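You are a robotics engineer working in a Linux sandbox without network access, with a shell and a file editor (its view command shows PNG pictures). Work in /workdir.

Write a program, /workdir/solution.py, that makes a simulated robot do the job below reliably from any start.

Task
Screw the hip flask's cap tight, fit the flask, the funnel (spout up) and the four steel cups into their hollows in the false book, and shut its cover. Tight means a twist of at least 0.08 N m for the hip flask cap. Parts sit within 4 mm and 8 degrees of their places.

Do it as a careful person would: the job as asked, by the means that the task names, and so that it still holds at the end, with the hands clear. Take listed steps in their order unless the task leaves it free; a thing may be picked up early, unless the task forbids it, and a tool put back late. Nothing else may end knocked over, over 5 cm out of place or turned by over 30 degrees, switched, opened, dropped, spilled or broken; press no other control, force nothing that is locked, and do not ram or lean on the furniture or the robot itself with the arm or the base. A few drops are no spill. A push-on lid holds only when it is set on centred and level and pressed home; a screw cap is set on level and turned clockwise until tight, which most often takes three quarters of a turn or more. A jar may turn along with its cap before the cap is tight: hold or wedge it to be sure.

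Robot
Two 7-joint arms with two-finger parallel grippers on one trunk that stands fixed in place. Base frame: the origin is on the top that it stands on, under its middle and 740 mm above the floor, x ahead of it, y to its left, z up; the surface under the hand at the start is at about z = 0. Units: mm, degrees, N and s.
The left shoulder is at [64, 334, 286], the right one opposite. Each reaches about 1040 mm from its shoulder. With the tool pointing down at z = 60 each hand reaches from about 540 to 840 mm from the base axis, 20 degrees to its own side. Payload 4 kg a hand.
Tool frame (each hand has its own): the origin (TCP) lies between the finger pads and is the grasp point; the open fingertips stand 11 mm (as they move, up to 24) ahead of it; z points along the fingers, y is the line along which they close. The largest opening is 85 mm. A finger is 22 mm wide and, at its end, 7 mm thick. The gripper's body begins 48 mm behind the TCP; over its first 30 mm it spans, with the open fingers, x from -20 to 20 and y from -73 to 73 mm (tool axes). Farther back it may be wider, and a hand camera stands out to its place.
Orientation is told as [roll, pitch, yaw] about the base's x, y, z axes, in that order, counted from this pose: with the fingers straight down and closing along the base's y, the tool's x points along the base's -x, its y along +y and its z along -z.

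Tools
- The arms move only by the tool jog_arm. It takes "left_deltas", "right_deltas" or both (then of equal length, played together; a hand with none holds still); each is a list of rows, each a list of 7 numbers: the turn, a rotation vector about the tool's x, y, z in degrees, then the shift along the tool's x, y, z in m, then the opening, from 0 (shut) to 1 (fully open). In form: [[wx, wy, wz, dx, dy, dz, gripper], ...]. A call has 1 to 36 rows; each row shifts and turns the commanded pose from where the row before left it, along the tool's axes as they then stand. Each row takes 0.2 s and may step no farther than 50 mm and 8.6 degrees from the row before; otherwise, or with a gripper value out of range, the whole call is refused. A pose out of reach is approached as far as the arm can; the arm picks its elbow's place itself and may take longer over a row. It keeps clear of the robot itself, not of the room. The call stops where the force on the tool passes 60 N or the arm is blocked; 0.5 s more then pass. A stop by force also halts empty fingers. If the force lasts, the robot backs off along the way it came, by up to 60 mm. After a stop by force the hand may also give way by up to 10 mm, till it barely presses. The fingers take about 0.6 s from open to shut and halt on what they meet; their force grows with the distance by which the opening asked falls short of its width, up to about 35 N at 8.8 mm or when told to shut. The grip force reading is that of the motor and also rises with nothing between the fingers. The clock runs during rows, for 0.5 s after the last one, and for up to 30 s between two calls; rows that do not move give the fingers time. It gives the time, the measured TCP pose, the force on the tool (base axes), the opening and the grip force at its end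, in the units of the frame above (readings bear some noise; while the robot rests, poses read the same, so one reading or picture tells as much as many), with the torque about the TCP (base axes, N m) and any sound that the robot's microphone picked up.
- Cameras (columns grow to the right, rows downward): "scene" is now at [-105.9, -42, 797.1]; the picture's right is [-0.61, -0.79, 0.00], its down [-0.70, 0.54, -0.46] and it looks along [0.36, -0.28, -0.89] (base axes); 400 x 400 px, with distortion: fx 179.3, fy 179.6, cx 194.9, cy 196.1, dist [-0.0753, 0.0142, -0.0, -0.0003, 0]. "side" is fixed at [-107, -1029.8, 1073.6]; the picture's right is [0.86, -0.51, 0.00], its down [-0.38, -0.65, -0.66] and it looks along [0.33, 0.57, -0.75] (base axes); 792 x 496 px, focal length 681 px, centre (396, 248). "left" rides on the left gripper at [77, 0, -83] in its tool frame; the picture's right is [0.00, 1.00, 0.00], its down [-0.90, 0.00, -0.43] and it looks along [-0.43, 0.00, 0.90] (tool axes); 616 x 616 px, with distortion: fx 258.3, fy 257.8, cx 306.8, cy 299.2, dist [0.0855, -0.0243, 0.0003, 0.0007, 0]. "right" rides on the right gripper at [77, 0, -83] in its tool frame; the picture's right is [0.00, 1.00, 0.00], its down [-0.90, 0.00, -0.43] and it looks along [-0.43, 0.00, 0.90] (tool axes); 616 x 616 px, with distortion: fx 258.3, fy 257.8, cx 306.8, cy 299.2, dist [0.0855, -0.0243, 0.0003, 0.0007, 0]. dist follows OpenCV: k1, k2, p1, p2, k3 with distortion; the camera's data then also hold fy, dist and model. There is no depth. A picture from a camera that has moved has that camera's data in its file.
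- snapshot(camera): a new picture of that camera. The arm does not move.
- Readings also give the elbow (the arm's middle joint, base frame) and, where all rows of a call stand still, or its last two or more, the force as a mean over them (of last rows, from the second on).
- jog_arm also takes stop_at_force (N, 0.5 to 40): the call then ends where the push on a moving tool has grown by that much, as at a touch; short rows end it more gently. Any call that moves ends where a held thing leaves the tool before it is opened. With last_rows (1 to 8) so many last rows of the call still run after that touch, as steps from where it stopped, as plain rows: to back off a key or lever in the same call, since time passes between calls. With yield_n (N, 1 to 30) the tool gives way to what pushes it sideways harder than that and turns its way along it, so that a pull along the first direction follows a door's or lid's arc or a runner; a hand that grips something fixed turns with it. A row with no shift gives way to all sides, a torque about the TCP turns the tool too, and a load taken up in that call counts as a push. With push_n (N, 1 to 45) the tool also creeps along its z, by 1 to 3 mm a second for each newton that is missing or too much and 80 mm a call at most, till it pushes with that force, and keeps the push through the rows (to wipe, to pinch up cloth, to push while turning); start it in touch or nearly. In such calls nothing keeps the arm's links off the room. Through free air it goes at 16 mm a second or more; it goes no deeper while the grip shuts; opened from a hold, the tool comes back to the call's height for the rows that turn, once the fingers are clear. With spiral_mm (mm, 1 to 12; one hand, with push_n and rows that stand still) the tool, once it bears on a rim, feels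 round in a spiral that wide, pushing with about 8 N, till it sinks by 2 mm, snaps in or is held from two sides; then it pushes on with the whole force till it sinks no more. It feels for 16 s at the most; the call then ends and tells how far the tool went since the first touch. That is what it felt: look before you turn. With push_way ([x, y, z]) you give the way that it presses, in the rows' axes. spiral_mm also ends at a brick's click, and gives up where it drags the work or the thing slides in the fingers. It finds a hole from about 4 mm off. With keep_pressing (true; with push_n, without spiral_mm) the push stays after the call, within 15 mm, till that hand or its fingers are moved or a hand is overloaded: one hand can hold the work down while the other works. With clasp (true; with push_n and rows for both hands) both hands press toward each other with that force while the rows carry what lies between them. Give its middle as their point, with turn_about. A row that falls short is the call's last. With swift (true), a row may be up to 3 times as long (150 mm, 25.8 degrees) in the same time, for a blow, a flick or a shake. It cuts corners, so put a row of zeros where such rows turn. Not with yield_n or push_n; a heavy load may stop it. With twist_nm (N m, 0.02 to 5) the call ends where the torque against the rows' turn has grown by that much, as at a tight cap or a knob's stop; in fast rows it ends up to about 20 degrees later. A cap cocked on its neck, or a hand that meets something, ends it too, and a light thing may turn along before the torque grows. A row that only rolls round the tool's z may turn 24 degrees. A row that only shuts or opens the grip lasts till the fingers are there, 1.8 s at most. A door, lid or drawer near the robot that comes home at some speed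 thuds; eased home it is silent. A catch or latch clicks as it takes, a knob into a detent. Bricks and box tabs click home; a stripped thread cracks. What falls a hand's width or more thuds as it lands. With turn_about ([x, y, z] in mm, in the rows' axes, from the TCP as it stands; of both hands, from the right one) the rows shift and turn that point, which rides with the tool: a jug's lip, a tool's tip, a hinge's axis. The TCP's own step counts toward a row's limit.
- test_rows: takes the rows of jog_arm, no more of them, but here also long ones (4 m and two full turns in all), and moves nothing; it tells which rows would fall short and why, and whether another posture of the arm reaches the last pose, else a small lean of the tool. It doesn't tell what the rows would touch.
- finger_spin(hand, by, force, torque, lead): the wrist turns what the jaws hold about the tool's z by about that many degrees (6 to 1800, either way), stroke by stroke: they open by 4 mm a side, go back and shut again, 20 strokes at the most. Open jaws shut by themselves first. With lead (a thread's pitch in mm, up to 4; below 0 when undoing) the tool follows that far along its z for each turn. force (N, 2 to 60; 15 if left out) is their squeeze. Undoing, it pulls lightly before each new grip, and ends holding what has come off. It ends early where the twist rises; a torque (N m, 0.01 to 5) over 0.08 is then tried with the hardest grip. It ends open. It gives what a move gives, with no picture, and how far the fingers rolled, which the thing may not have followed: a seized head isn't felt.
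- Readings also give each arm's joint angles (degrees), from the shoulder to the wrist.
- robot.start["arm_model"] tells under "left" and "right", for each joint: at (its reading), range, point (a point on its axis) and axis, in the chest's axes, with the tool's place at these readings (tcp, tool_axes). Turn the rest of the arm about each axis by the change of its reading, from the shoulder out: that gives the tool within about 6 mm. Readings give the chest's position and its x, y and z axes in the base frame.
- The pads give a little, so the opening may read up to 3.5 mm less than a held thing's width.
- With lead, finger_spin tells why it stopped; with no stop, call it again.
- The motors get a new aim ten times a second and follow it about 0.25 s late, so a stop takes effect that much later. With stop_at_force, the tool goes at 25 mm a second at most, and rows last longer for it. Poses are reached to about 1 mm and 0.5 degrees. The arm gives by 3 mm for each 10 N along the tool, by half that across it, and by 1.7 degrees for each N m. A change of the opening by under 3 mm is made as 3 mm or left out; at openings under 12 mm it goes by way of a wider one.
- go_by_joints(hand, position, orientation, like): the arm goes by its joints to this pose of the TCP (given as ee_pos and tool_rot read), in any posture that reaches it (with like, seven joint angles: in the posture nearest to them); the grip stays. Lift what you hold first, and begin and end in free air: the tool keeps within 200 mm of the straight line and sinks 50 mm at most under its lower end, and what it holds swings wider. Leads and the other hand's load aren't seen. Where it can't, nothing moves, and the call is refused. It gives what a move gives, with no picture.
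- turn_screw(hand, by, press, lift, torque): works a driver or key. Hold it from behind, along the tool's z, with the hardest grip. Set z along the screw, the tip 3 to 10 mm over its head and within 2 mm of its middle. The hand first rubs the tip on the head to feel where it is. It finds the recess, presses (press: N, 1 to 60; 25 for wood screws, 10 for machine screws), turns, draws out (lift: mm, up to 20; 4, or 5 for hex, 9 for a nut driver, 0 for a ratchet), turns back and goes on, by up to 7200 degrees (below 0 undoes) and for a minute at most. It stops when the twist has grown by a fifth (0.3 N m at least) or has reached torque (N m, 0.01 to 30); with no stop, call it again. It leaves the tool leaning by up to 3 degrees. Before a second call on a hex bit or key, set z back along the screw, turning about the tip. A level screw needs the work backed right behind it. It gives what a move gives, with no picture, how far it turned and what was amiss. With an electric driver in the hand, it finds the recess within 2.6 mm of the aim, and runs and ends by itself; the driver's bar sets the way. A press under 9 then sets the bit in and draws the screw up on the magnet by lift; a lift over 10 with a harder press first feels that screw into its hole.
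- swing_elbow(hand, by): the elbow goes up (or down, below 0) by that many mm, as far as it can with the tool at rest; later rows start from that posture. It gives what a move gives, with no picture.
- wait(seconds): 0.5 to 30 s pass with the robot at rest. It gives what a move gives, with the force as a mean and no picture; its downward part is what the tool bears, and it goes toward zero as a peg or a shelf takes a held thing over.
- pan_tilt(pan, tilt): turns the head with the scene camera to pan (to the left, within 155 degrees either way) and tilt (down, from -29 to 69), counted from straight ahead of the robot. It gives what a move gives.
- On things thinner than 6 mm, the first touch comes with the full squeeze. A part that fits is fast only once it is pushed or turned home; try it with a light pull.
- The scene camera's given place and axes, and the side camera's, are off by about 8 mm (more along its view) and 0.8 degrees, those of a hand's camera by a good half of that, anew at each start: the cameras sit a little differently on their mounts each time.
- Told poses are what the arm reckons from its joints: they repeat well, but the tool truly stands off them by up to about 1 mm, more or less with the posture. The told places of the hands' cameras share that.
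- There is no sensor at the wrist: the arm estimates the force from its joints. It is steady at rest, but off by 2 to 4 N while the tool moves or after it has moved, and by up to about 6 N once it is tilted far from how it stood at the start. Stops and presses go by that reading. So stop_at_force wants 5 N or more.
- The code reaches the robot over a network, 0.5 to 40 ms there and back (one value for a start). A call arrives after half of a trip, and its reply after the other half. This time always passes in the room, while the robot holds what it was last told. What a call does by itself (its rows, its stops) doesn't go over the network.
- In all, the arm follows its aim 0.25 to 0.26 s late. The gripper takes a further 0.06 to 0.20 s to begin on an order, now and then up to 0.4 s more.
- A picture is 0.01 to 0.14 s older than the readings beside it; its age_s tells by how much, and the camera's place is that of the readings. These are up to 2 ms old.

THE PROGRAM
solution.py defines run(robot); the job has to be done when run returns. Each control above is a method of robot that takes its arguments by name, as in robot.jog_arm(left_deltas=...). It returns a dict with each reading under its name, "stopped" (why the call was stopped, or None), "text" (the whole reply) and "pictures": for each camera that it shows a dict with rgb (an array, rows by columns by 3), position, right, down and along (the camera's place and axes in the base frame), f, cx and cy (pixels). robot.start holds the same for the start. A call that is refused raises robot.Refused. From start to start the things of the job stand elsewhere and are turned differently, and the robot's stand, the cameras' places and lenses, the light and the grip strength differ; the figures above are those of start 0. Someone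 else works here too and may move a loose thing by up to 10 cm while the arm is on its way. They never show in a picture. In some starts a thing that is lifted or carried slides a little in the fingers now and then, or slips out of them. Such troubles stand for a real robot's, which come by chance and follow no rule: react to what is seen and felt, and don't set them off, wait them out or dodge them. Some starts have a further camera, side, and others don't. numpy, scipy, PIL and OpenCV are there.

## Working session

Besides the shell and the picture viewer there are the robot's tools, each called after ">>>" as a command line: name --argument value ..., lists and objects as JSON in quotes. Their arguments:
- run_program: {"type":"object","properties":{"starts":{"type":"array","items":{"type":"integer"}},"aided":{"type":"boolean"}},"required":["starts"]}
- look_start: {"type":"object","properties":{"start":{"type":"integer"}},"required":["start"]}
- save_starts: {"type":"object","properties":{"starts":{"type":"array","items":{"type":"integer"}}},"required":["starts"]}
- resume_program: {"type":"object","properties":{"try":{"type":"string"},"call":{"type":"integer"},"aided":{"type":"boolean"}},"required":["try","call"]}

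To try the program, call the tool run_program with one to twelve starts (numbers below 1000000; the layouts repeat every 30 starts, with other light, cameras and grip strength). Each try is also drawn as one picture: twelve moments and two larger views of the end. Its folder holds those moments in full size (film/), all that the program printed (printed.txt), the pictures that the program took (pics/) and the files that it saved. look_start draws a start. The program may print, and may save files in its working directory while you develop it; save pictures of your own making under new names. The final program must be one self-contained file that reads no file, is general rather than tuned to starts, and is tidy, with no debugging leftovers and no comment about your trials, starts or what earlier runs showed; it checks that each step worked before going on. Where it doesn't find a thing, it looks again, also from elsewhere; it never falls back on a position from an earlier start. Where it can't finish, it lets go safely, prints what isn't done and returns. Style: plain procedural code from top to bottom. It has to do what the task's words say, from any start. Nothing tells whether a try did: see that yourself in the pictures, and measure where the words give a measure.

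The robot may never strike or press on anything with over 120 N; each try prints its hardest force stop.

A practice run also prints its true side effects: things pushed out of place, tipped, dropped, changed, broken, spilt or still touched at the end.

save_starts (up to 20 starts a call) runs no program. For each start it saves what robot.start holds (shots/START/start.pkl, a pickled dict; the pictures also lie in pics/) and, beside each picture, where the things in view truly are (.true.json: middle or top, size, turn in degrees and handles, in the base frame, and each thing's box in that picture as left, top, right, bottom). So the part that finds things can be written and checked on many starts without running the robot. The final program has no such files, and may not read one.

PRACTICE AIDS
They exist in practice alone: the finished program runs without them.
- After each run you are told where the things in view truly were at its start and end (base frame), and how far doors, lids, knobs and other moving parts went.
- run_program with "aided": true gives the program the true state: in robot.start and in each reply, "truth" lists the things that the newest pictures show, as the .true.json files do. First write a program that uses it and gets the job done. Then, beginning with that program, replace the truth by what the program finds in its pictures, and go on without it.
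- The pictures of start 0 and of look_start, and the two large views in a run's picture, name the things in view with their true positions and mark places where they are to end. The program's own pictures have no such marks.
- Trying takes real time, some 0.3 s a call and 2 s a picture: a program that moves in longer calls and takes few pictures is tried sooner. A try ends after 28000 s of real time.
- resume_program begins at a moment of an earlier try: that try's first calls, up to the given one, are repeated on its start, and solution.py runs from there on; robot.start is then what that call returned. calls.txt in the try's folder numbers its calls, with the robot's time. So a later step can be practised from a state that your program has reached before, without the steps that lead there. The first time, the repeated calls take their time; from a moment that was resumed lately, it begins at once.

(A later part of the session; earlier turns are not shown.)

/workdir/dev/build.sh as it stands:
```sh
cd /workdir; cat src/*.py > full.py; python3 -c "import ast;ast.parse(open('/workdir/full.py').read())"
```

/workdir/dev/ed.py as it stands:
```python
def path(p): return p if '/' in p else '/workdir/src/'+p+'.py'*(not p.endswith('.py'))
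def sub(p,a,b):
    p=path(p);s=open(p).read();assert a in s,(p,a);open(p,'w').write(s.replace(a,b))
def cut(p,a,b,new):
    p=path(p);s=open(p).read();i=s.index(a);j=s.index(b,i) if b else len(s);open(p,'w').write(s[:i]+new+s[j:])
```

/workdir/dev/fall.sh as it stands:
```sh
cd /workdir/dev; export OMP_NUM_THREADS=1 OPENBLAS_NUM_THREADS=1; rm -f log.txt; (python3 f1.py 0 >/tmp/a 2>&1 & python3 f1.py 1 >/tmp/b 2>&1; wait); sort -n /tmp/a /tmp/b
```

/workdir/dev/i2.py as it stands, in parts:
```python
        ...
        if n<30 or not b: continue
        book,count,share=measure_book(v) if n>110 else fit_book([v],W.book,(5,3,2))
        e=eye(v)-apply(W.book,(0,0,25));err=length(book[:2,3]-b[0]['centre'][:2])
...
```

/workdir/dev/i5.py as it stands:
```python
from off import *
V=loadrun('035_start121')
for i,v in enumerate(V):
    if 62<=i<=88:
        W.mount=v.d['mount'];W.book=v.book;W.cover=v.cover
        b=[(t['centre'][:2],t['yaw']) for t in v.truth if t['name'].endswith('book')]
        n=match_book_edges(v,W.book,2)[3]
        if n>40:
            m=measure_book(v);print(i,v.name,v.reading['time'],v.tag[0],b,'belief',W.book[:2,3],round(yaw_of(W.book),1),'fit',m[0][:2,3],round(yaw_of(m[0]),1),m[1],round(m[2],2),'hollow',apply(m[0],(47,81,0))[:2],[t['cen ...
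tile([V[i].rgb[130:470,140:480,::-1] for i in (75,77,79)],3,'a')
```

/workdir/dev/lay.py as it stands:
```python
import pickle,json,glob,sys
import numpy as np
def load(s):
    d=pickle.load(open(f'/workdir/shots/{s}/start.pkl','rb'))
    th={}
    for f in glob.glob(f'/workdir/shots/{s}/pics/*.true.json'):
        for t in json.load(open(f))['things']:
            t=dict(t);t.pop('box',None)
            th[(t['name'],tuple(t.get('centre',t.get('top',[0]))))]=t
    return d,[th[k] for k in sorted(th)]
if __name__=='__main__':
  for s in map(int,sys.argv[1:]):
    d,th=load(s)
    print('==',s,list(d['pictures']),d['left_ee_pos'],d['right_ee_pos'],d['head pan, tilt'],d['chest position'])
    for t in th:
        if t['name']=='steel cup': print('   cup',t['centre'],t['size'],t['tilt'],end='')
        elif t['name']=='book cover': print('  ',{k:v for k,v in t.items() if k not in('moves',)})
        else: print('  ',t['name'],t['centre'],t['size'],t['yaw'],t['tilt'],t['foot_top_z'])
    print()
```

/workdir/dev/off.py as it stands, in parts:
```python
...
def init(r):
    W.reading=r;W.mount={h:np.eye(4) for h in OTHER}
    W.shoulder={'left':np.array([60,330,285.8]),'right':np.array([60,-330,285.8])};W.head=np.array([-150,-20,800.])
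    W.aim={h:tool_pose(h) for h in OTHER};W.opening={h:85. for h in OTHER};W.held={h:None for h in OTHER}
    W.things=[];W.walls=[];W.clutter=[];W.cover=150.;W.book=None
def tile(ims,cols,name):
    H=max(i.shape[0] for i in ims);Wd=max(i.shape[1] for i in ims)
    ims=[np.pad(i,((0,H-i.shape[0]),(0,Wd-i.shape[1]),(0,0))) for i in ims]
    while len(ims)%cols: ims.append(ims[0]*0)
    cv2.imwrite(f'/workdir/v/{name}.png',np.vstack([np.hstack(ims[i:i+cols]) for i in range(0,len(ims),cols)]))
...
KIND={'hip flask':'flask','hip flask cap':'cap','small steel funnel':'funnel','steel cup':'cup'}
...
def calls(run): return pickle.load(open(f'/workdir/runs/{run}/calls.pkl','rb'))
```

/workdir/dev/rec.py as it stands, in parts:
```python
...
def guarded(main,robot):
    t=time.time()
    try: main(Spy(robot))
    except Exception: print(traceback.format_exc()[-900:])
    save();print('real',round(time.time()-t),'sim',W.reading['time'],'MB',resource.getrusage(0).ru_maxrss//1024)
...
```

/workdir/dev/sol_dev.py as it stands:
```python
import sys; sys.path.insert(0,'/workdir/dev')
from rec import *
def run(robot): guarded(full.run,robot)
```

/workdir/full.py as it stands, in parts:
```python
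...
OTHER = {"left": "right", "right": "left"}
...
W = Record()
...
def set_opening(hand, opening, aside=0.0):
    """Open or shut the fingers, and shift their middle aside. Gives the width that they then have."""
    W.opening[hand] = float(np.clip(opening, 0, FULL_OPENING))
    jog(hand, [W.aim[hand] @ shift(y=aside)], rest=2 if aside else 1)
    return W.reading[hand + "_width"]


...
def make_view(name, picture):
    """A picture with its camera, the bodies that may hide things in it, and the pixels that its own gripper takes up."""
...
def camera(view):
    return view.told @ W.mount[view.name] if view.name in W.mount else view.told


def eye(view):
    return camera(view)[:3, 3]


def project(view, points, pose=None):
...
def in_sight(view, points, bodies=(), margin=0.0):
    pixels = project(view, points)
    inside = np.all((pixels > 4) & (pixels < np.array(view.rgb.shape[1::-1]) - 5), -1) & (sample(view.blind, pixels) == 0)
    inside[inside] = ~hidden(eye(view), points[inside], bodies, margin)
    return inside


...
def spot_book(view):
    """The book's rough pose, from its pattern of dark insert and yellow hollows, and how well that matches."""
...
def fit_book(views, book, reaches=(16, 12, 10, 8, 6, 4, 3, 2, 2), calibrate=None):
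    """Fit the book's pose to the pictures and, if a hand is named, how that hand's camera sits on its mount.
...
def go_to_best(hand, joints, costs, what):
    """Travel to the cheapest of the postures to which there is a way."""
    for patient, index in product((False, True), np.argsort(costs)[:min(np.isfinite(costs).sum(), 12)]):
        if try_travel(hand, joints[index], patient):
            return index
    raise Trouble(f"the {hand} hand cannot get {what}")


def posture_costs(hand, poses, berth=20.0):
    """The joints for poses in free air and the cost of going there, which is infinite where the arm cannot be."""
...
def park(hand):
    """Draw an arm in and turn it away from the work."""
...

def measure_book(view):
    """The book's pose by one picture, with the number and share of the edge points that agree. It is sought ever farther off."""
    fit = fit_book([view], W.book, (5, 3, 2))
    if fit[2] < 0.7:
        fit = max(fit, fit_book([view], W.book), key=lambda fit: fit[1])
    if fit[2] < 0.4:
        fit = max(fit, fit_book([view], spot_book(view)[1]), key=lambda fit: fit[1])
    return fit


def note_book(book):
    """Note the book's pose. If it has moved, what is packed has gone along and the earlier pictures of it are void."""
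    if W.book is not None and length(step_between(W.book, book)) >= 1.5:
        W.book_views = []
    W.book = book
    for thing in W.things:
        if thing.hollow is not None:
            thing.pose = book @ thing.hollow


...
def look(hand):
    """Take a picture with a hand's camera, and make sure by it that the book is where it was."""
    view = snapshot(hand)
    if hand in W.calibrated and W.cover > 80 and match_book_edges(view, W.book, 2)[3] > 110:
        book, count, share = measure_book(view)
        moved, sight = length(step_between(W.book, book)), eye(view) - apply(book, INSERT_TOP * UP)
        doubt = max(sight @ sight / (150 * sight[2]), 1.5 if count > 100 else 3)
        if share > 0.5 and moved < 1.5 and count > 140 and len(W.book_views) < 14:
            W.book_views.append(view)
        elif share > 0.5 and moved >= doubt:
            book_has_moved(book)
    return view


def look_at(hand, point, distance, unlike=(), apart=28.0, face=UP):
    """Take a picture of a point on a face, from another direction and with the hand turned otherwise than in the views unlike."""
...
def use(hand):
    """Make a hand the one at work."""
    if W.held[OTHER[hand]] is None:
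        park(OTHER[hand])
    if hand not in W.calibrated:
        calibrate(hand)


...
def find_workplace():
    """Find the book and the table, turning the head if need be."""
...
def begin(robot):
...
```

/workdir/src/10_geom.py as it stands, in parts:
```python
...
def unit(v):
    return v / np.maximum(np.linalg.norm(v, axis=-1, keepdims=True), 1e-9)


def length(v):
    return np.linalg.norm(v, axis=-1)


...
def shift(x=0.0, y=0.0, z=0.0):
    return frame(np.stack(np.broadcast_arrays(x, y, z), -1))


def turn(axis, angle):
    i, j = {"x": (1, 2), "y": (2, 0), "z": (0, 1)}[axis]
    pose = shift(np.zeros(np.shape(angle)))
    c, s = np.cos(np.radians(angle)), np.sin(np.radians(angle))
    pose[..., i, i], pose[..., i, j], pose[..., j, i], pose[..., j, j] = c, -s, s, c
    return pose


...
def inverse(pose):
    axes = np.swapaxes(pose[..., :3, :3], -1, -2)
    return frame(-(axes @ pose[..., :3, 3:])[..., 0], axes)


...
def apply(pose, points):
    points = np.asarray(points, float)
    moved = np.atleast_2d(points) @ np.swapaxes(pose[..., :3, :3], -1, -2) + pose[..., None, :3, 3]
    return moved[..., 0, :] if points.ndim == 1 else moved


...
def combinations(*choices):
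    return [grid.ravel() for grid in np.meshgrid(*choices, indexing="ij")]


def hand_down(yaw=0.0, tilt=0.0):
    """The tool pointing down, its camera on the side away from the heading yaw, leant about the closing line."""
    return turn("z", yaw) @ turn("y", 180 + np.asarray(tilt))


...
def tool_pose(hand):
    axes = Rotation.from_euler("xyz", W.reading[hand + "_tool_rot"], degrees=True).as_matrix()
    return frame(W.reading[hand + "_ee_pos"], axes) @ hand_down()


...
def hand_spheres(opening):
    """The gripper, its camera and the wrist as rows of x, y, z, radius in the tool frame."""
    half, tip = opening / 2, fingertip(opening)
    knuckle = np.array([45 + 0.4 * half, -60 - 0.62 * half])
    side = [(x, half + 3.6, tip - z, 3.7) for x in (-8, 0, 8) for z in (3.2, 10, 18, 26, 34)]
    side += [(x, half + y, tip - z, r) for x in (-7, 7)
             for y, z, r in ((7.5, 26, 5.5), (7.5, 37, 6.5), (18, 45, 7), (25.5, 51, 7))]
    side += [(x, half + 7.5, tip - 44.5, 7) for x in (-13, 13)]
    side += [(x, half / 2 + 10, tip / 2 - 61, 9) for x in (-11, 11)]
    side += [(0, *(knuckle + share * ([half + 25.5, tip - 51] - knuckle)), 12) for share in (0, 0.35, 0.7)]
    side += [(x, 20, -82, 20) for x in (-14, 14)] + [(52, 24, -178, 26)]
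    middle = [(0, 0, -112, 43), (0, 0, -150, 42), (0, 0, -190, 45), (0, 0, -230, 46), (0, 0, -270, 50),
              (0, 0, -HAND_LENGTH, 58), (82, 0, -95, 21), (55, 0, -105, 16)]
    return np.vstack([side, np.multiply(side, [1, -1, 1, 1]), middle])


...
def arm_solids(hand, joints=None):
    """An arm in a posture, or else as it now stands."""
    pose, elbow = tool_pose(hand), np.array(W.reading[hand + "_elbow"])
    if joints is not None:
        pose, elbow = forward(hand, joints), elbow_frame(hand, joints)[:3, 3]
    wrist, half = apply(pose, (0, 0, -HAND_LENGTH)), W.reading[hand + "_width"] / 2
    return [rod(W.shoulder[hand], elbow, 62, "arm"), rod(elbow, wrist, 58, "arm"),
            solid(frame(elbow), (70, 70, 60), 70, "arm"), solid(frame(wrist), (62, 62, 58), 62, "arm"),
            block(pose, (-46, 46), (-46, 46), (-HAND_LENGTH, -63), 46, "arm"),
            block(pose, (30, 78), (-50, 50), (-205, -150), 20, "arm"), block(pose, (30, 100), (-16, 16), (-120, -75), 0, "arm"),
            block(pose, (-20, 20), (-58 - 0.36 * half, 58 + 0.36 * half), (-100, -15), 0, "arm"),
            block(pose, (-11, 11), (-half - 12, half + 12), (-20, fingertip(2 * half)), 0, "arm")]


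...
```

```bash
cd /workdir/dev && cat > i7.py <<'E'
from off import *
best=[]
for run in sorted(glob.glob('/workdir/runs/035_*')):
    P,S=pickle.load(open(run+'/pics.pkl','rb'));init(P[0]['reading']);W.__dict__.update(S)
    for i,d in enumerate(P):
        if d['cam'] in OTHER and d['tag'][0]=='tighten_cap':
            d=dict(d);d['rgb']=cv2.imdecode(d['rgb'],1);W.reading=d['reading'];W.cover=d['cover'];W.book=d['book'];W.things=d['things'];W.mount=d['mount']
            v=make_view(d['cam'],d);o=OTHER[d['cam']];T=tool_pose(o);c=apply(T,[(0,0,-100),(-50,0,-100),(50,0,-100)])
            if in_sight(v,c).all():
                p=project(v,c[0]);r=110*v.focal[0]/apply(inverse(camera(v)),c[0])[2];n=420;s=n/2/r
                M=np.array([[s,0,n/2-s*p[0]],[0,s,n/2-s*p[1]]]);im=cv2.warpAffine(v.rgb[...,::-1].copy(),M,(n,n),flags=cv2.INTER_CUBIC)
                im=(255*(im/255)**.55).astype(np.uint8)
                S=hand_spheres(d['reading'][o+'_width']);m=np.zeros((n,n),np.uint8);dirs=unit(np.random.default_rng(0).normal(size=(300,3)))
                for q in S:
                    px=project(v,apply(T,q[:3]+q[3]*dirs))@M[:,:2].T+M[:,2];cv2.fillConvexPoly(m,cv2.convexHull(px.clip(-999,2000).astype(np.int32)),1)
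                cv2.drawContours(im,cv2.findContours(m,cv2.RETR_LIST,cv2.CHAIN_APPROX_NONE)[0],-1,(0,255,0),1)
                best.append(im);print(run[-3:],i,apply(inverse(T),eye(v)))
tile(best[:4],2,'a')
E
python3 i7.py
```

```text
Traceback (most recent call last):
  File "/workdir/dev/i7.py", line 18, in <module>
    tile(best[:4],2,'a')
    ~~~~^^^^^^^^^^^^^^^^
  File "/workdir/dev/off.py", line 12, in tile
    H=max(i.shape[0] for i in ims);Wd=max(i.shape[1] for i in ims)
ValueError: max() iterable argument is empty
```

View /workdir/v/a.png

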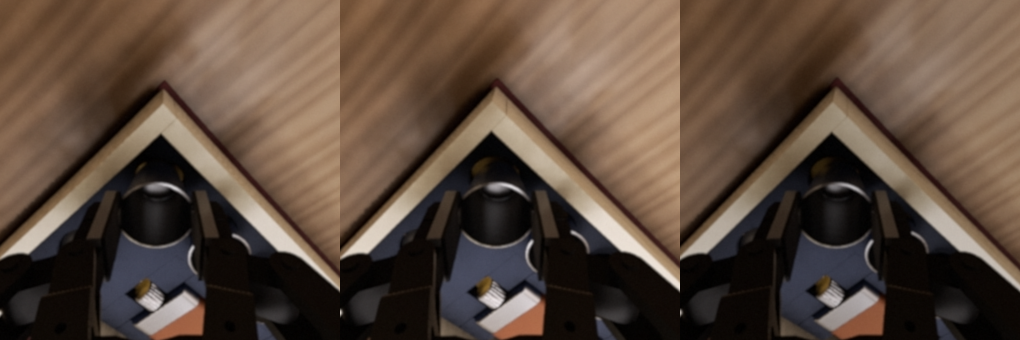

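```bash
cd /workdir/dev && cat > i7.py <<'E'
from off import *
cand=[]
for run in sorted(glob.glob('/workdir/runs/03[45]_*')):
    P,S=pickle.load(open(run+'/pics.pkl','rb'));init(P[0]['reading']);W.__dict__.update(S)
    for i,d in enumerate(P):
        if d['cam'] in OTHER:
            W.reading=d['reading'];o=OTHER[d['cam']];T=tool_pose(o);c=apply(T,(0,0,-100))-d['position'];z=c@d['along']
            if z>0 and abs(c@d['right'])<.95*z and -.95*z<c@d['down']<.3*z:
                e=apply(inverse(T),d['position'])+[0,0,100];cand.append((length(c),run[-6:],i,e,d))
    cand=sorted(cand,key=lambda x:x[0])[:12]
ims=[]
for L,run,i,e,d in cand[:4]:
    d=dict(d);d['rgb']=cv2.imdecode(d['rgb'],1);W.reading=d['reading'];W.cover=d['cover'];W.book=d['book'];W.things=d['things'];W.mount=d['mount']
    v=make_view(d['cam'],d);o=OTHER[d['cam']];T=tool_pose(o);c=apply(T,[(0,0,-100)])
    p=project(v,c[0]);r=150*v.focal[0]/apply(inverse(camera(v)),c[0])[2];n=420;s=n/2/r
    M=np.array([[s,0,n/2-s*p[0]],[0,s,n/2-s*p[1]]]);im=cv2.warpAffine(v.rgb[...,::-1].copy(),M,(n,n),flags=cv2.INTER_CUBIC)
    im=(255*(im/255)**.55).astype(np.uint8)
    S=hand_spheres(d['reading'][o+'_width']);m=np.zeros((n,n),np.uint8);dirs=unit(np.random.default_rng(0).normal(size=(300,3)))
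    for q in S:
        px=project(v,apply(T,q[:3]+q[3]*dirs))@M[:,:2].T+M[:,2];cv2.fillConvexPoly(m,cv2.convexHull(px.clip(-999,2000).astype(np.int32)),1)
    cv2.drawContours(im,cv2.findContours(m,cv2.RETR_LIST,cv2.CHAIN_APPROX_NONE)[0],-1,(0,255,0),1)
    ims.append(im);print(run,i,e)
tile(ims,2,'a')
E
python3 i7.py
```

```text
Traceback (most recent call last):
  File "/workdir/dev/i7.py", line 23, in <module>
    tile(ims,2,'a')
    ~~~~^^^^^^^^^^^
  File "/workdir/dev/off.py", line 12, in tile
    H=max(i.shape[0] for i in ims);Wd=max(i.shape[1] for i in ims)
ValueError: max() iterable argument is empty
```

```bash
cd /workdir && cat > solution.py <<'E'
import sys; sys.path.insert(0,'/workdir/dev')
from rec import *
def main(robot):
    begin(robot);find_workplace();use('right');park('right');set_opening('left',42)
    for roll in (0,90):
        P=shift(520,-130,200)@hand_down(combinations(np.arange(0,360,10))[0],85)@turn('z',roll)
        j,c=posture_costs('left',P);go_to_best('left',j,c,'pose')
        T=tool_pose('left')
        for z in (-95,-20): look_at('right',apply(T,(0,0,z)),200)
        park('right')
def run(robot): guarded(main,robot)
E
```

```text
(no output)
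```

>>> run_program --starts '[8]' --aided true

```text
start 8: the program ran to its end; ended at 61 s after 39 calls; force stops 0; side effects: none; picture: runs/036_start8/film.png
truly, at the start (base frame, mm): false book middle [250.0, -573.0, 24.0], turned -107.0 degrees; hip flask middle [44.0, -589.0, 53.0], turned -128.0 degrees; small steel funnel middle [309.0, -793.0, 19.0], turned 122.0 degrees; steel cup middle [117.0, -757.0, 18.0], turned 95.0 degrees; steel cup middle [24.0, -899.0, 18.0], turned 90.0 degrees; steel cup middle [26.0, -412.0, 18.0], turned 162.0 degrees; steel cup middle [9.0, -171.0, 18.0], turned 178.0 degrees; hip flask cap middle [209.0, -855.0, 8.0], turned -145.0 degrees; book cover middle [299.0, -413.0, 94.0], turned to 150.0 degrees (shut 0.0, open 150.0)
truly, at the end (base frame, mm): false book middle [250.0, -573.0, 24.0], turned -107.0 degrees; hip flask middle [44.0, -589.0, 53.0], turned -128.0 degrees; small steel funnel middle [309.0, -793.0, 19.0], turned 122.0 degrees; steel cup middle [117.0, -757.0, 18.0], turned 95.0 degrees; steel cup middle [24.0, -899.0, 18.0], turned 90.0 degrees; steel cup middle [26.0, -412.0, 18.0], turned 162.0 degrees; steel cup middle [9.0, -171.0, 18.0], turned 178.0 degrees; hip flask cap middle [209.0, -855.0, 8.0], turned -145.0 degrees; book cover middle [299.0, -413.0, 94.0], turned to 150.0 degrees (shut 0.0, open 150.0)
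truly, parts that move: book cover turns from 0 (shut) to 150 (open) degrees: 150 at the start, 150 to 150 on the way, 150 at the end
real 50 sim 60.9 MB 142
```

```bash
cd /workdir && cp dev/sol_dev.py solution.py && cd dev && sed -i "s/03\[45\]_\*/036_*/" i7.py && python3 i7.py
```

```text
start8 6 [ 125.8 -144.6  138. ]
start8 5 [ 137.3 -217.5   45. ]
start8 3 [240.3  86.6  55.4]
start8 4 [237.1 106.1  97. ]
```

View /workdir/v/a.png

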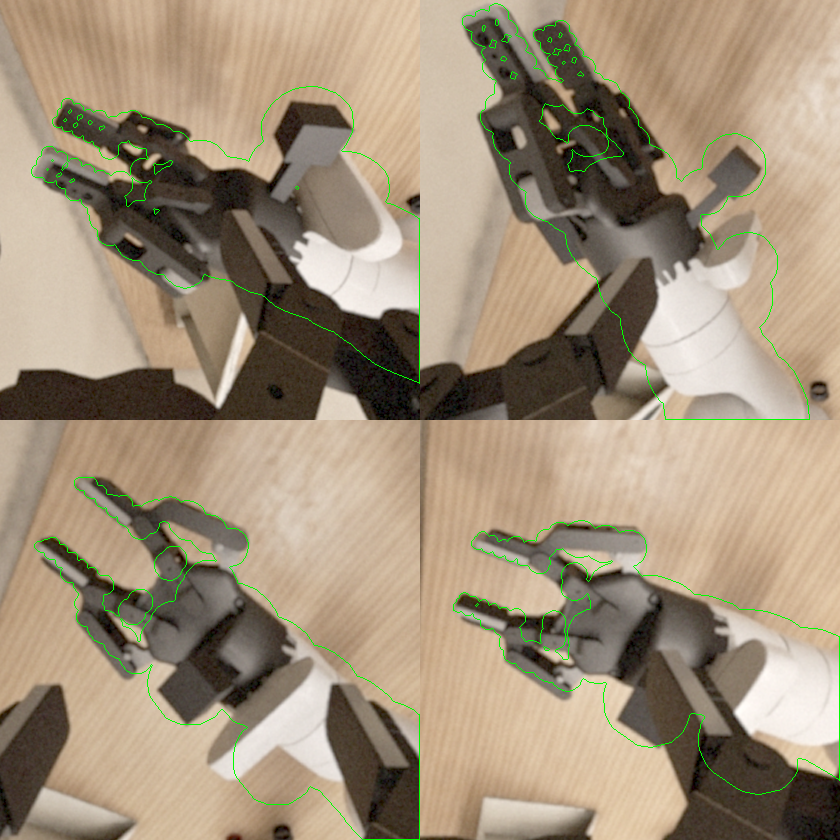

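```bash
cd /workdir/dev && cat > p73.py <<'E'
from ed import *
f='10_geom'
sub(f,'''    side += [(0, *(knuckle + share * ([half + 25.5, tip - 51] - knuckle)), 12) for share in (0, 0.35, 0.7)]
    side += [(x, 20, -82, 20) for x in (-14, 14)] + [(52, 24, -178, 26)]
''','''    side += [(x, *(knuckle + share * ([half + 25.5, tip - 51] - knuckle)), 11) for x in (-9, 9) for share in (0, 0.35, 0.7)]
    side += [(x, 27, -88, 20) for x in (-25, 25)] + [(55, 27, -152, 24)]
''')
sub(f,'(-50, 50), (-205, -150), 20','(-50, 50), (-190, -132), 20')
f='60_look'
sub(f,'''    if fit[2] < 0.7:
        fit = max(fit, fit_book([view], W.book), key=lambda fit: fit[1])
''','''    for x, y in ((0, 0), (6, 0), (-6, 0), (0, 6), (0, -6)):
        if fit[2] < 0.7:
            fit = max(fit, fit_book([view], W.book @ shift(x, y)), key=lambda other: other[1] * (1 if other is fit else 0.9))
''')
sub(f,'W.book, 2)[3] > 110:','W.book, 2)[3] > 70:')
sub(f,'''        elif share > 0.5 and moved >= doubt:''','''        elif share > 0.5 and count > 55 and moved >= doubt:''')
E
python3 p73.py; cd ..; sh dev/build.sh; cd dev; python3 i5.py | sed -n 4,9p | cut -c1-150; sed -i 's/034_\*/035_*/; s/if n>110 else/if n>70 else/' i2.py; (python3 i2.py 0 & python3 i2.py 1; wait); cat > i2b.py <<'E'
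import pickle,numpy as np
np.set_printoptions(precision=2,suppress=True,linewidth=170)
R=[];L=[]
for k in '01':
    r,l=pickle.load(open(f'i2_{k}.pkl','rb'));R+=r;L+=l
R=np.array(R);L=np.array(L)
g=R[(R[:,1]>70)&(R[:,3]>.5)&(R[:,2]>55)];doubt=np.maximum(g[:,0]/150,np.where(g[:,2]>100,1.5,3));a=g[g[:,5]>doubt]
print(len(g),'accepted',len(a));print(a[np.argsort(-a[:,4])][:6])
print(np.percentile(L[:,:5],[0,2,10,50,90,98,100],axis=0))
E
python3 i2b.py
```

```text
74 left 636.4 line_up [([259.0, -224.0], -45.0)] belief [ 262.3 -225. ] -43.1 fit [ 257.7 -223.3] -44.7 79 0.92 hollow [ 348.1 -198.7] [[353.0, -198.0
75 left 638.9 line_up [([259.0, -224.0], -45.0)] belief [ 262.3 -225. ] -43.1 fit [ 257.6 -223.5] -44.7 44 0.86 hollow [ 348. -199.] [[353.0, -198.0, 
76 left 650.7 line_up [([259.0, -224.0], -45.0)] belief [ 260.8 -226.7] -44.7 fit [ 261.5 -227.1] -44.7 37 0.58 hollow [ 351.9 -202.6] [[351.0, -202.0
77 left 651.8 line_up [([259.0, -224.0], -45.0)] belief [ 260.8 -226.7] -44.7 fit [ 257.9 -223.6] -44.7 50 0.89 hollow [ 348.3 -199.2] [[352.0, -201.0
78 left 667.8 line_up [([259.0, -224.0], -45.0)] belief [ 260.8 -226.7] -44.7 fit [ 257.8 -223.4] -44.8 41 0.84 hollow [ 348.2 -198.9] [[353.0, -202.0
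79 left 668.9 line_up [([259.0, -224.0], -45.0)] belief [ 260.8 -226.7] -44.7 fit [ 257.7 -223.4] -44.7 43 0.84 hollow [ 348.1 -198.9] [[352.0, -201.0
405 accepted 11
[[149.25 222.   110.     0.5    2.17   2.01]
 [124.82  95.    68.     0.71   2.1    3.28]
 [326.67  91.    79.     0.92   1.46   5.14]
 [241.27 125.    94.     0.86   1.45   4.55]
 [152.56 149.   108.     0.69   1.43   4.55]
 [241.19 178.   158.     0.88   1.14   3.29]]
[[ 58.     8.     0.13   0.21   0.03]
 [ 61.    37.     0.5    0.28   0.06]
 [ 78.    62.     0.59   0.68   0.13]
 [146.   114.     0.81   1.16   0.44]
 [216.   188.     0.92   2.04   1.68]
 [241.   201.     0.96   4.     3.42]
 [271.   237.     0.97   4.98   5.14]]
```

```bash
cd /workdir/dev && cat > p74.py <<'E'
from ed import *
cut('60_look','def measure_book','def note_book','''def measure_book(view):
    """The book's pose by one picture, with the number and share of the edge points that agree. It is sought ever farther off."""
    def better(old, new):
        return new if new[1] * new[2] > 1.2 * old[1] * old[2] else old

    fit = fit_book([view], W.book, (5, 3, 2))
    for x, y in ((0, 0), (6, 0), (-6, 0), (0, 6), (0, -6)):
        if fit[2] < 0.7:
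            fit = better(fit, fit_book([view], W.book @ shift(x, y)))
    if fit[2] < 0.4:
        fit = better(fit, fit_book([view], spot_book(view)[1]))
    return fit


''')
E
python3 p74.py; cd ..; sh dev/build.sh; cd dev; python3 i5.py | sed -n 6,6p | cut -c1-150; cd ..; timeout 560 sh dev/fall.sh > /tmp/fall.txt 2>&1; wc -l /tmp/fall.txt; grep FAIL /tmp/fall.txt | cut -c1-200 | head -5; cut -d' ' -f1-2 /tmp/fall.txt | head -30| tr '\n' ';'
```

```text
76 left 650.7 line_up [([259.0, -224.0], -45.0)] belief [ 260.8 -226.7] -44.7 fit [ 261.5 -227.1] -44.7 37 0.58 hollow [ 351.9 -202.6] [[351.0, -202.0
30 /tmp/fall.txt
0 363s;1 280s;2 352s;3 255s;4 299s;5 241s;6 278s;7 332s;8 250s;9 240s;10 321s;11 256s;12 250s;13 236s;14 267s;15 336s;16 297s;17 233s;18 268s;19 265s;20 226s;21 317s;22 235s;23 293s;24 284s;25 259s;26 253s;27 306s;28 280s;29 299s;
```

```bash
cd /workdir/dev && cat > mv.py <<'E'
# things that move while no hand holds them
from off import *
for run in sorted(glob.glob('/workdir/runs/'+sys.argv[1])):
    run=run.split('/')[-1];prev=None;out=[]
    for n,name,o,h in calls(run):
        X=[t for t in o.get('truth') or [] if t['name'] in KIND]
        if prev and len(X)==len(prev[0]):
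            for a,b in zip(prev[0],X):
                if a['name']!=b['name']: break
                d=min(length(np.subtract(c['centre'],b['centre'])) for c in prev[0] if c['name']==b['name'])
                held=[k.split()[-1] for k in list(h.values())+list(prev[1].values()) if k]
                if 'flask' in held or 'cap' in held: held+=['cap','flask']
                if d>4 and KIND[b['name']] not in held: out.append(f"{o['time']}:{KIND[b['name']]} {d:.0f}mm hand{min(length(np.subtract(o[s+'_ee_pos'],b['centre'])) for s in OTHER):.0f}")
        prev=X,h
    if out: print(run[-3:],*out[:8],sep=' | ')
E
python3 mv.py '035_*'
```

```text
121 | 218.7:cap 90mm hand93 | 220.6:cap 4mm hand92 | 593.0:flask 4mm hand237 | 593.0:funnel 5mm hand321 | 593.0:cup 10mm hand302 | 593.0:cup 10mm hand335 | 593.0:cap 4mm hand273 | 598.6:flask 6mm hand245
122 | 341.0:cup 57mm hand117 | 342.9:cup 18mm hand266
124 | 423.4:cup 78mm hand99
128 | 350.8:cup 100mm hand98
```

>>> run_program --starts '[132,133,134,135,136,137,138,139,140,141,142,143]' --aided true

```text
start 132: the program ran to its end; ended at 482 s after 297 calls; force stops 0; side effects: none; picture: runs/037_start132/film.png
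truly, at the start (base frame, mm): false book middle [327.0, -376.0, 24.0], turned -85.0 degrees; hip flask middle [583.0, -518.0, 53.0], turned 80.0 degrees; small steel funnel middle [517.0, -646.0, 19.0], turned -20.0 degrees; steel cup middle [409.0, -630.0, 18.0], turned -95.0 degrees; steel cup middle [604.0, -717.0, 18.0], turned 163.0 degrees; steel cup middle [-16.0, -237.0, 18.0], turned 5.0 degrees; steel cup middle [80.0, -133.0, 18.0], turned 0.0 degrees; hip flask cap middle [586.0, -657.0, 8.0], turned -9.0 degrees; book cover middle [312.0, -209.0, 94.0], turned to 150.0 degrees (shut 0.0, open 150.0)
truly, at the end (base frame, mm): false book middle [326.0, -377.0, 24.0], turned -86.0 degrees; hip flask middle [287.0, -350.0, 16.0], turned -86.0 degrees; small steel funnel middle [400.0, -341.0, 25.0], turned 9.0 degrees; steel cup middle [358.0, -421.0, 24.0], turned -64.0 degrees; steel cup middle [303.0, -426.0, 24.0], turned -82.0 degrees; steel cup middle [248.0, -429.0, 24.0], turned -95.0 degrees; steel cup middle [411.0, -416.0, 24.0], turned -51.0 degrees; hip flask cap middle [337.0, -346.0, 16.0], turned -86.0 degrees
truly, parts that move: book cover turns from 0 (shut) to 150 (open) degrees: 150 at the start, -0 to 150 on the way, -0 at the end
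The job is done.
real 674 sim 482.1 MB 312

start 133: the program ran to its end; ended at 496 s after 298 calls; force stops 0; side effects: none; picture: runs/037_start133/film.png
truly, at the start (base frame, mm): false book middle [402.0, -346.0, 24.0], turned -136.0 degrees; hip flask middle [525.0, -493.0, 53.0], turned -19.0 degrees; small steel funnel middle [320.0, -638.0, 19.0], turned 92.0 degrees; steel cup middle [260.0, -515.0, 18.0], turned -74.0 degrees; steel cup middle [375.0, -532.0, 18.0], turned -71.0 degrees; steel cup middle [225.0, -412.0, 18.0], turned 61.0 degrees; steel cup middle [8.0, -211.0, 18.0], turned -160.0 degrees; hip flask cap middle [460.0, -726.0, 8.0], turned -176.0 degrees; book cover middle [522.0, -228.0, 94.0], turned to 150.0 degrees (shut 0.0, open 150.0)
truly, at the end (base frame, mm): false book middle [401.0, -348.0, 24.0], turned -135.0 degrees; hip flask middle [396.0, -301.0, 16.0], turned 46.0 degrees; small steel funnel middle [476.0, -380.0, 25.0], turned 167.0 degrees; steel cup middle [350.0, -360.0, 24.0], turned -43.0 degrees; steel cup middle [388.0, -400.0, 24.0], turned -71.0 degrees; steel cup middle [312.0, -323.0, 24.0], turned 34.0 degrees; steel cup middle [425.0, -438.0, 24.0], turned -130.0 degrees; hip flask cap middle [432.0, -336.0, 16.0], turned 46.0 degrees
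truly, parts that move: book cover turns from 0 (shut) to 150 (open) degrees: 150 at the start, -0 to 150 on the way, -0 at the end
The job is done.
real 709 sim 495.8 MB 302

start 134: the program ran to its end; ended at 663 s after 392 calls; force stops 0; side effects: none; picture: runs/037_start134/film.png
truly, at the start (base frame, mm): false book middle [262.0, 65.0, 24.0], turned -42.0 degrees; hip flask middle [398.0, 174.0, 53.0], turned 18.0 degrees; small steel funnel middle [520.0, 264.0, 19.0], turned -41.0 degrees; steel cup middle [450.0, 288.0, 18.0], turned 46.0 degrees; steel cup middle [376.0, 274.0, 18.0], turned 26.0 degrees; steel cup middle [84.0, -57.0, 18.0], turned -54.0 degrees; hip flask cap middle [587.0, 324.0, 8.0], turned -101.0 degrees
truly, at the end (base frame, mm): false book middle [265.0, 62.0, 24.0], turned -42.0 degrees; hip flask middle [218.0, 54.0, 16.0], turned -42.0 degrees; small steel funnel middle [292.0, 139.0, 25.0], turned -38.0 degrees; steel cup middle [281.0, 12.0, 24.0], turned -115.0 degrees; steel cup middle [317.0, 53.0, 24.0], turned 44.0 degrees; steel cup middle [245.0, -28.0, 24.0], turned 59.0 degrees; hip flask cap middle [251.0, 92.0, 16.0], turned 138.0 degrees
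truly, parts that move: book cover turns from 0 (shut) to 150 (open) degrees: 150 at the start, -0 to 150 on the way, -0 at the end
The job is done.
real 845 sim 663.5 MB 312

start 135: the program ran to its end; ended at 726 s after 443 calls; force stops 0; side effects: none; picture: runs/037_start135/film.png
truly, at the start (base frame, mm): false book middle [303.0, -87.0, 24.0], turned 146.0 degrees; hip flask middle [38.0, -245.0, 53.0], turned 164.0 degrees; small steel funnel middle [162.0, -564.0, 19.0], turned 175.0 degrees; steel cup middle [119.0, -466.0, 18.0], turned -125.0 degrees; steel cup middle [11.0, -492.0, 18.0], turned 102.0 degrees; steel cup middle [-19.0, -95.0, 18.0], turned 13.0 degrees; steel cup middle [105.0, -105.0, 18.0], turned -45.0 degrees; hip flask cap middle [-15.0, -198.0, 8.0], turned -146.0 degrees; book cover middle [442.0, -182.0, 94.0], turned to 150.0 degrees (shut 0.0, open 150.0)
truly, at the end (base frame, mm): false book middle [299.0, -85.0, 24.0], turned 145.0 degrees; hip flask middle [345.0, -71.0, 16.0], turned 146.0 degrees; small steel funnel middle [281.0, -164.0, 25.0], turned -111.0 degrees; steel cup middle [247.0, -81.0, 24.0], turned -86.0 degrees; steel cup middle [309.0, 8.0, 24.0], turned 177.0 degrees; steel cup middle [216.0, -126.0, 24.0], turned -47.0 degrees; steel cup middle [278.0, -37.0, 24.0], turned -79.0 degrees; hip flask cap middle [317.0, -113.0, 16.0], turned -34.0 degrees
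truly, parts that move: book cover turns from 0 (shut) to 150 (open) degrees: 150 at the start, -0 to 150 on the way, -0 at the end
At 449 s: the cup has slid in the fingers.
At 503 s: the cup has slipped out of the fingers.
The job is done.
real 988 sim 726.0 MB 320

start 136: the program ran to its end; ended at 1957 s after 905 calls; force stops 0; side effects: none; picture: runs/037_start136/film.png
truly, at the start (base frame, mm): false book middle [366.0, -401.0, 24.0], turned 32.0 degrees; hip flask middle [584.0, -520.0, 53.0], turned 32.0 degrees; steel cup middle [500.0, -564.0, 18.0], turned 92.0 degrees; steel cup middle [244.0, -130.0, 18.0], turned -85.0 degrees; steel cup middle [5.0, -246.0, 18.0], turned 10.0 degrees; hip flask cap middle [500.0, -643.0, 8.0], turned -143.0 degrees; book cover middle [224.0, -490.0, 94.0], turned to 150.0 degrees (shut 0.0, open 150.0)
truly, at the end (base frame, mm): false book middle [366.0, -401.0, 24.0], turned 32.0 degrees; hip flask middle [584.0, -520.0, 53.0], turned 32.0 degrees; small steel funnel middle [191.0, -469.0, 19.0], turned 156.0 degrees; steel cup middle [265.0, -557.0, 18.0], turned -23.0 degrees; steel cup middle [500.0, -564.0, 18.0], turned 92.0 degrees; steel cup middle [244.0, -130.0, 18.0], turned -85.0 degrees; steel cup middle [5.0, -246.0, 18.0], turned 10.0 degrees; hip flask cap middle [527.0, -595.0, 9.0], turned -93.0 degrees; book cover middle [287.0, -450.0, 139.0], turned to 92.2 degrees (shut 0.0, open 150.0)
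truly, parts that move: book cover turns from 0 (shut) to 150 (open) degrees: 150 at the start, 92.2 to 150 on the way, 92.2 at the end
At 163 s: the cap has slipped out of the fingers.
At 489 s: a cap is nowhere to be seen.
At 719 s: a cap is nowhere to be seen.
At 993 s: a cap is nowhere to be seen.
At 1208 s: a cap is nowhere to be seen.
At 1463 s: a cap is nowhere to be seen.
At 1656 s: the cap lies where no hand can get it.
At 1942 s: a cap is nowhere to be seen.
Not done: the cap is not tight; a cup is not in its hollow; a cup is not in its hollow; a cup is not in its hollow; a flask is not in its hollow; a cup is not in its hollow; a funnel is not in its hollow; the cover is not shut.
real 2207 sim 1956.7 MB 591

start 137: the program ran to its end; ended at 473 s after 289 calls; force stops 0; side effects: none; picture: runs/037_start137/film.png
truly, at the start (base frame, mm): false book middle [375.0, -274.0, 24.0], turned -129.0 degrees; hip flask middle [334.0, -447.0, 53.0], turned 161.0 degrees; small steel funnel middle [224.0, -342.0, 19.0], turned -67.0 degrees; steel cup middle [361.0, -597.0, 18.0], turned 89.0 degrees; steel cup middle [411.0, -677.0, 18.0], turned 41.0 degrees; steel cup middle [207.0, -472.0, 18.0], turned -172.0 degrees; steel cup middle [144.0, -146.0, 18.0], turned 22.0 degrees; hip flask cap middle [433.0, -566.0, 8.0], turned 108.0 degrees; book cover middle [481.0, -144.0, 94.0], turned to 150.0 degrees (shut 0.0, open 150.0)
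truly, at the end (base frame, mm): false book middle [372.0, -278.0, 24.0], turned -129.0 degrees; hip flask middle [362.0, -230.0, 16.0], turned -129.0 degrees; small steel funnel middle [451.0, -303.0, 25.0], turned -105.0 degrees; steel cup middle [323.0, -296.0, 24.0], turned 80.0 degrees; steel cup middle [365.0, -331.0, 24.0], turned 106.0 degrees; steel cup middle [281.0, -262.0, 24.0], turned -162.0 degrees; steel cup middle [407.0, -364.0, 24.0], turned -72.0 degrees; hip flask cap middle [402.0, -262.0, 16.0], turned -129.0 degrees
truly, parts that move: book cover turns from 0 (shut) to 150 (open) degrees: 150 at the start, -0 to 150 on the way, -0 at the end
The job is done.
real 662 sim 473.0 MB 304

start 138: the program ran to its end; ended at 876 s after 435 calls; force stops 0; side effects: none; picture: runs/037_start138/film.png
truly, at the start (base frame, mm): false book middle [343.0, -354.0, 24.0], turned -52.0 degrees; hip flask middle [533.0, -412.0, 53.0], turned -84.0 degrees; small steel funnel middle [331.0, -594.0, 19.0], turned -75.0 degrees; steel cup middle [490.0, -598.0, 18.0], turned 74.0 degrees; steel cup middle [413.0, -657.0, 18.0], turned 23.0 degrees; steel cup middle [-37.0, -229.0, 18.0], turned -139.0 degrees; steel cup middle [101.0, -143.0, 18.0], turned -49.0 degrees; hip flask cap middle [182.0, -496.0, 8.0], turned -131.0 degrees; book cover middle [239.0, -223.0, 94.0], turned to 150.0 degrees (shut 0.0, open 150.0)
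truly, at the end (base frame, mm): false book middle [343.0, -354.0, 24.0], turned -52.0 degrees; hip flask middle [614.0, -292.0, 53.0], turned -90.0 degrees; small steel funnel middle [331.0, -594.0, 19.0], turned -75.0 degrees; steel cup middle [490.0, -598.0, 18.0], turned 74.0 degrees; steel cup middle [413.0, -657.0, 18.0], turned 23.0 degrees; steel cup middle [-37.0, -229.0, 18.0], turned -139.0 degrees; steel cup middle [101.0, -143.0, 18.0], turned -49.0 degrees; hip flask cap middle [279.0, -389.0, 14.0], turned -116.0 degrees
truly, parts that move: book cover turns from 0 (shut) to 150 (open) degrees: 150 at the start, 92.3 to 150 on the way, 92.3 at the end
At 119 s: the cap has slipped out of the fingers.
At 220 s: the cap has slipped out of the fingers.
At 313 s: the cap lies where no hand can get it.
At 378 s: the cap lies where no hand can get it.
At 440 s: the cap lies where no hand can get it.
At 510 s: the cap is not where it was.
At 754 s: the cap lies where no hand can get it.
At 814 s: the cap lies where no hand can get it.
At 872 s: the cap lies where no hand can get it.
Not done: the cap is not tight; a cup is not in its hollow; a cup is not in its hollow; a cup is not in its hollow; a funnel is not in its hollow; a cup is not in its hollow; a flask is not in its hollow; the cover is not shut.
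real 1180 sim 876.5 MB 466

start 139: the program ran to its end; ended at 1606 s after 682 calls; force stops 0; side effects: none; picture: runs/037_start139/film.png
truly, at the start (base frame, mm): false book middle [381.0, -234.0, 24.0], turned 173.0 degrees; hip flask middle [152.0, -365.0, 53.0], turned 83.0 degrees; small steel funnel middle [226.0, -414.0, 19.0], turned 13.0 degrees; steel cup middle [298.0, -449.0, 18.0], turned -3.0 degrees; steel cup middle [479.0, -560.0, 18.0], turned 36.0 degrees; steel cup middle [-12.0, -267.0, 18.0], turned -29.0 degrees; steel cup middle [163.0, -98.0, 18.0], turned -147.0 degrees; hip flask cap middle [346.0, -658.0, 8.0], turned 80.0 degrees; book cover middle [548.0, -253.0, 94.0], turned to 150.0 degrees (shut 0.0, open 150.0)
truly, at the end (base frame, mm): false book middle [381.0, -234.0, 24.0], turned 173.0 degrees; hip flask middle [366.0, -626.0, 29.0], turned -72.0 degrees; small steel funnel middle [226.0, -414.0, 19.0], turned 13.0 degrees; steel cup middle [298.0, -449.0, 18.0], turned -3.0 degrees; steel cup middle [479.0, -560.0, 18.0], turned 36.0 degrees; steel cup middle [-12.0, -267.0, 18.0], turned -29.0 degrees; steel cup middle [163.0, -98.0, 18.0], turned -147.0 degrees; hip flask cap middle [381.0, -675.0, 29.0], turned -162.0 degrees
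truly, parts that move: book cover turns from 0 (shut) to 150 (open) degrees: 150 at the start, 91.7 to 150 on the way, 91.7 at the end
At 302 s: the capped flask has slipped out of the fingers.
At 541 s: a capped flask is nowhere to be seen.
At 731 s: a capped flask is nowhere to be seen.
At 947 s: a capped flask is nowhere to be seen.
At 1159 s: a capped flask is nowhere to be seen.
At 1388 s: a capped flask is nowhere to be seen.
At 1570 s: a capped flask is nowhere to be seen.
Not done: a capped flask is not in its hollow; a cup is not in its hollow; a funnel is not in its hollow; a cup is not in its hollow; a cup is not in its hollow; a cup is not in its hollow; the cover is not shut.
real 2522 sim 1606.1 MB 522

start 140: the program ran to its end; ended at 528 s after 337 calls; force stops 0; side effects: none; picture: runs/037_start140/film.png
truly, at the start (base frame, mm): false book middle [360.0, -342.0, 24.0], turned -136.0 degrees; hip flask middle [427.0, -517.0, 53.0], turned -119.0 degrees; small steel funnel middle [219.0, -532.0, 19.0], turned 97.0 degrees; steel cup middle [423.0, -645.0, 18.0], turned -67.0 degrees; steel cup middle [491.0, -621.0, 18.0], turned -168.0 degrees; steel cup middle [151.0, -451.0, 18.0], turned 168.0 degrees; steel cup middle [151.0, -299.0, 18.0], turned 7.0 degrees; hip flask cap middle [412.0, -713.0, 8.0], turned 74.0 degrees; book cover middle [480.0, -225.0, 94.0], turned to 150.0 degrees (shut 0.0, open 150.0)
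truly, at the end (base frame, mm): false book middle [359.0, -342.0, 24.0], turned -136.0 degrees; hip flask middle [356.0, -294.0, 16.0], turned 44.0 degrees; small steel funnel middle [434.0, -376.0, 25.0], turned 126.0 degrees; steel cup middle [307.0, -355.0, 24.0], turned 2.0 degrees; steel cup middle [345.0, -392.0, 24.0], turned -136.0 degrees; steel cup middle [270.0, -315.0, 24.0], turned -148.0 degrees; steel cup middle [382.0, -431.0, 24.0], turned 51.0 degrees; hip flask cap middle [391.0, -330.0, 16.0], turned -136.0 degrees
truly, parts that move: book cover turns from 0 (shut) to 150 (open) degrees: 150 at the start, -0 to 150 on the way, -0 at the end
At 259 s: the capped flask has slipped out of the fingers.
At 368 s: the cup has slipped out of the fingers.
The job is done.
real 776 sim 527.9 MB 330

start 141: the program ran to its end; ended at 609 s after 353 calls; force stops 0; side effects: none; picture: runs/037_start141/film.png
truly, at the start (base frame, mm): false book middle [273.0, -211.0, 24.0], turned -75.0 degrees; hip flask middle [518.0, -330.0, 53.0], turned 42.0 degrees; small steel funnel middle [379.0, -483.0, 19.0], turned -79.0 degrees; steel cup middle [486.0, -615.0, 18.0], turned 136.0 degrees; steel cup middle [290.0, -607.0, 18.0], turned -53.0 degrees; steel cup middle [273.0, -476.0, 18.0], turned 93.0 degrees; hip flask cap middle [513.0, -502.0, 8.0], turned 13.0 degrees; book cover middle [229.0, -49.0, 94.0], turned to 150.0 degrees (shut 0.0, open 150.0)
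truly, at the end (base frame, mm): false book middle [274.0, -214.0, 24.0], turned -75.0 degrees; hip flask middle [231.0, -195.0, 16.0], turned -75.0 degrees; small steel funnel middle [340.0, -165.0, 25.0], turned -5.0 degrees; steel cup middle [311.0, -251.0, 24.0], turned 166.0 degrees; steel cup middle [260.0, -264.0, 24.0], turned -24.0 degrees; steel cup middle [364.0, -237.0, 24.0], turned 96.0 degrees; steel cup middle [208.0, -279.0, 24.0], turned 7.0 degrees; hip flask cap middle [280.0, -182.0, 16.0], turned 105.0 degrees
truly, parts that move: book cover turns from 0 (shut) to 150 (open) degrees: 150 at the start, -0 to 150 on the way, -0 at the end
The job is done.
real 820 sim 608.6 MB 307

start 142: the program ran to its end; ended at 500 s after 303 calls; force stops 0; side effects: none; picture: runs/037_start142/film.png
truly, at the start (base frame, mm): false book middle [427.0, -380.0, 24.0], turned -150.0 degrees; hip flask middle [224.0, -531.0, 53.0], turned 125.0 degrees; small steel funnel middle [470.0, -685.0, 19.0], turned 125.0 degrees; steel cup middle [315.0, -582.0, 18.0], turned -158.0 degrees; steel cup middle [548.0, -565.0, 18.0], turned 147.0 degrees; steel cup middle [-27.0, -157.0, 18.0], turned -153.0 degrees; steel cup middle [158.0, -342.0, 18.0], turned -39.0 degrees; hip flask cap middle [311.0, -475.0, 8.0], turned 100.0 degrees; book cover middle [572.0, -295.0, 94.0], turned to 150.0 degrees (shut 0.0, open 150.0)
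truly, at the end (base frame, mm): false book middle [426.0, -382.0, 24.0], turned -149.0 degrees; hip flask middle [433.0, -335.0, 16.0], turned -148.0 degrees; small steel funnel middle [492.0, -430.0, 25.0], turned 126.0 degrees; steel cup middle [373.0, -382.0, 24.0], turned -127.0 degrees; steel cup middle [400.0, -428.0, 24.0], turned 103.0 degrees; steel cup middle [346.0, -336.0, 24.0], turned -1.0 degrees; steel cup middle [429.0, -474.0, 24.0], turned 37.0 degrees; hip flask cap middle [459.0, -378.0, 16.0], turned -148.0 degrees
truly, parts that move: book cover turns from 0 (shut) to 150 (open) degrees: 150 at the start, -0 to 150 on the way, -0 at the end
The job is done.
real 722 sim 500.4 MB 308

start 143: the program ran to its end; ended at 547 s after 330 calls; force stops 0; side effects: none; picture: runs/037_start143/film.png
truly, at the start (base frame, mm): false book middle [371.0, -274.0, 24.0], turned 49.0 degrees; hip flask middle [526.0, -571.0, 53.0], turned -37.0 degrees; small steel funnel middle [318.0, -606.0, 19.0], turned -110.0 degrees; steel cup middle [482.0, -465.0, 18.0], turned -126.0 degrees; steel cup middle [558.0, -681.0, 18.0], turned -117.0 degrees; steel cup middle [165.0, -266.0, 18.0], turned 114.0 degrees; steel cup middle [197.0, -128.0, 18.0], turned 158.0 degrees; hip flask cap middle [548.0, -528.0, 8.0], turned -102.0 degrees; book cover middle [260.0, -400.0, 94.0], turned to 150.0 degrees (shut 0.0, open 150.0)
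truly, at the end (base frame, mm): false book middle [373.0, -272.0, 24.0], turned 48.0 degrees; hip flask middle [380.0, -318.0, 16.0], turned -131.0 degrees; small steel funnel middle [295.0, -243.0, 25.0], turned -118.0 degrees; steel cup middle [424.0, -256.0, 24.0], turned -48.0 degrees; steel cup middle [383.0, -219.0, 24.0], turned 21.0 degrees; steel cup middle [464.0, -292.0, 24.0], turned 133.0 degrees; steel cup middle [343.0, -184.0, 24.0], turned 84.0 degrees; hip flask cap middle [342.0, -284.0, 16.0], turned -131.0 degrees
truly, parts that move: book cover turns from 0 (shut) to 150 (open) degrees: 150 at the start, -0 to 150 on the way, -0 at the end
The job is done.
real 775 sim 546.9 MB 306
```

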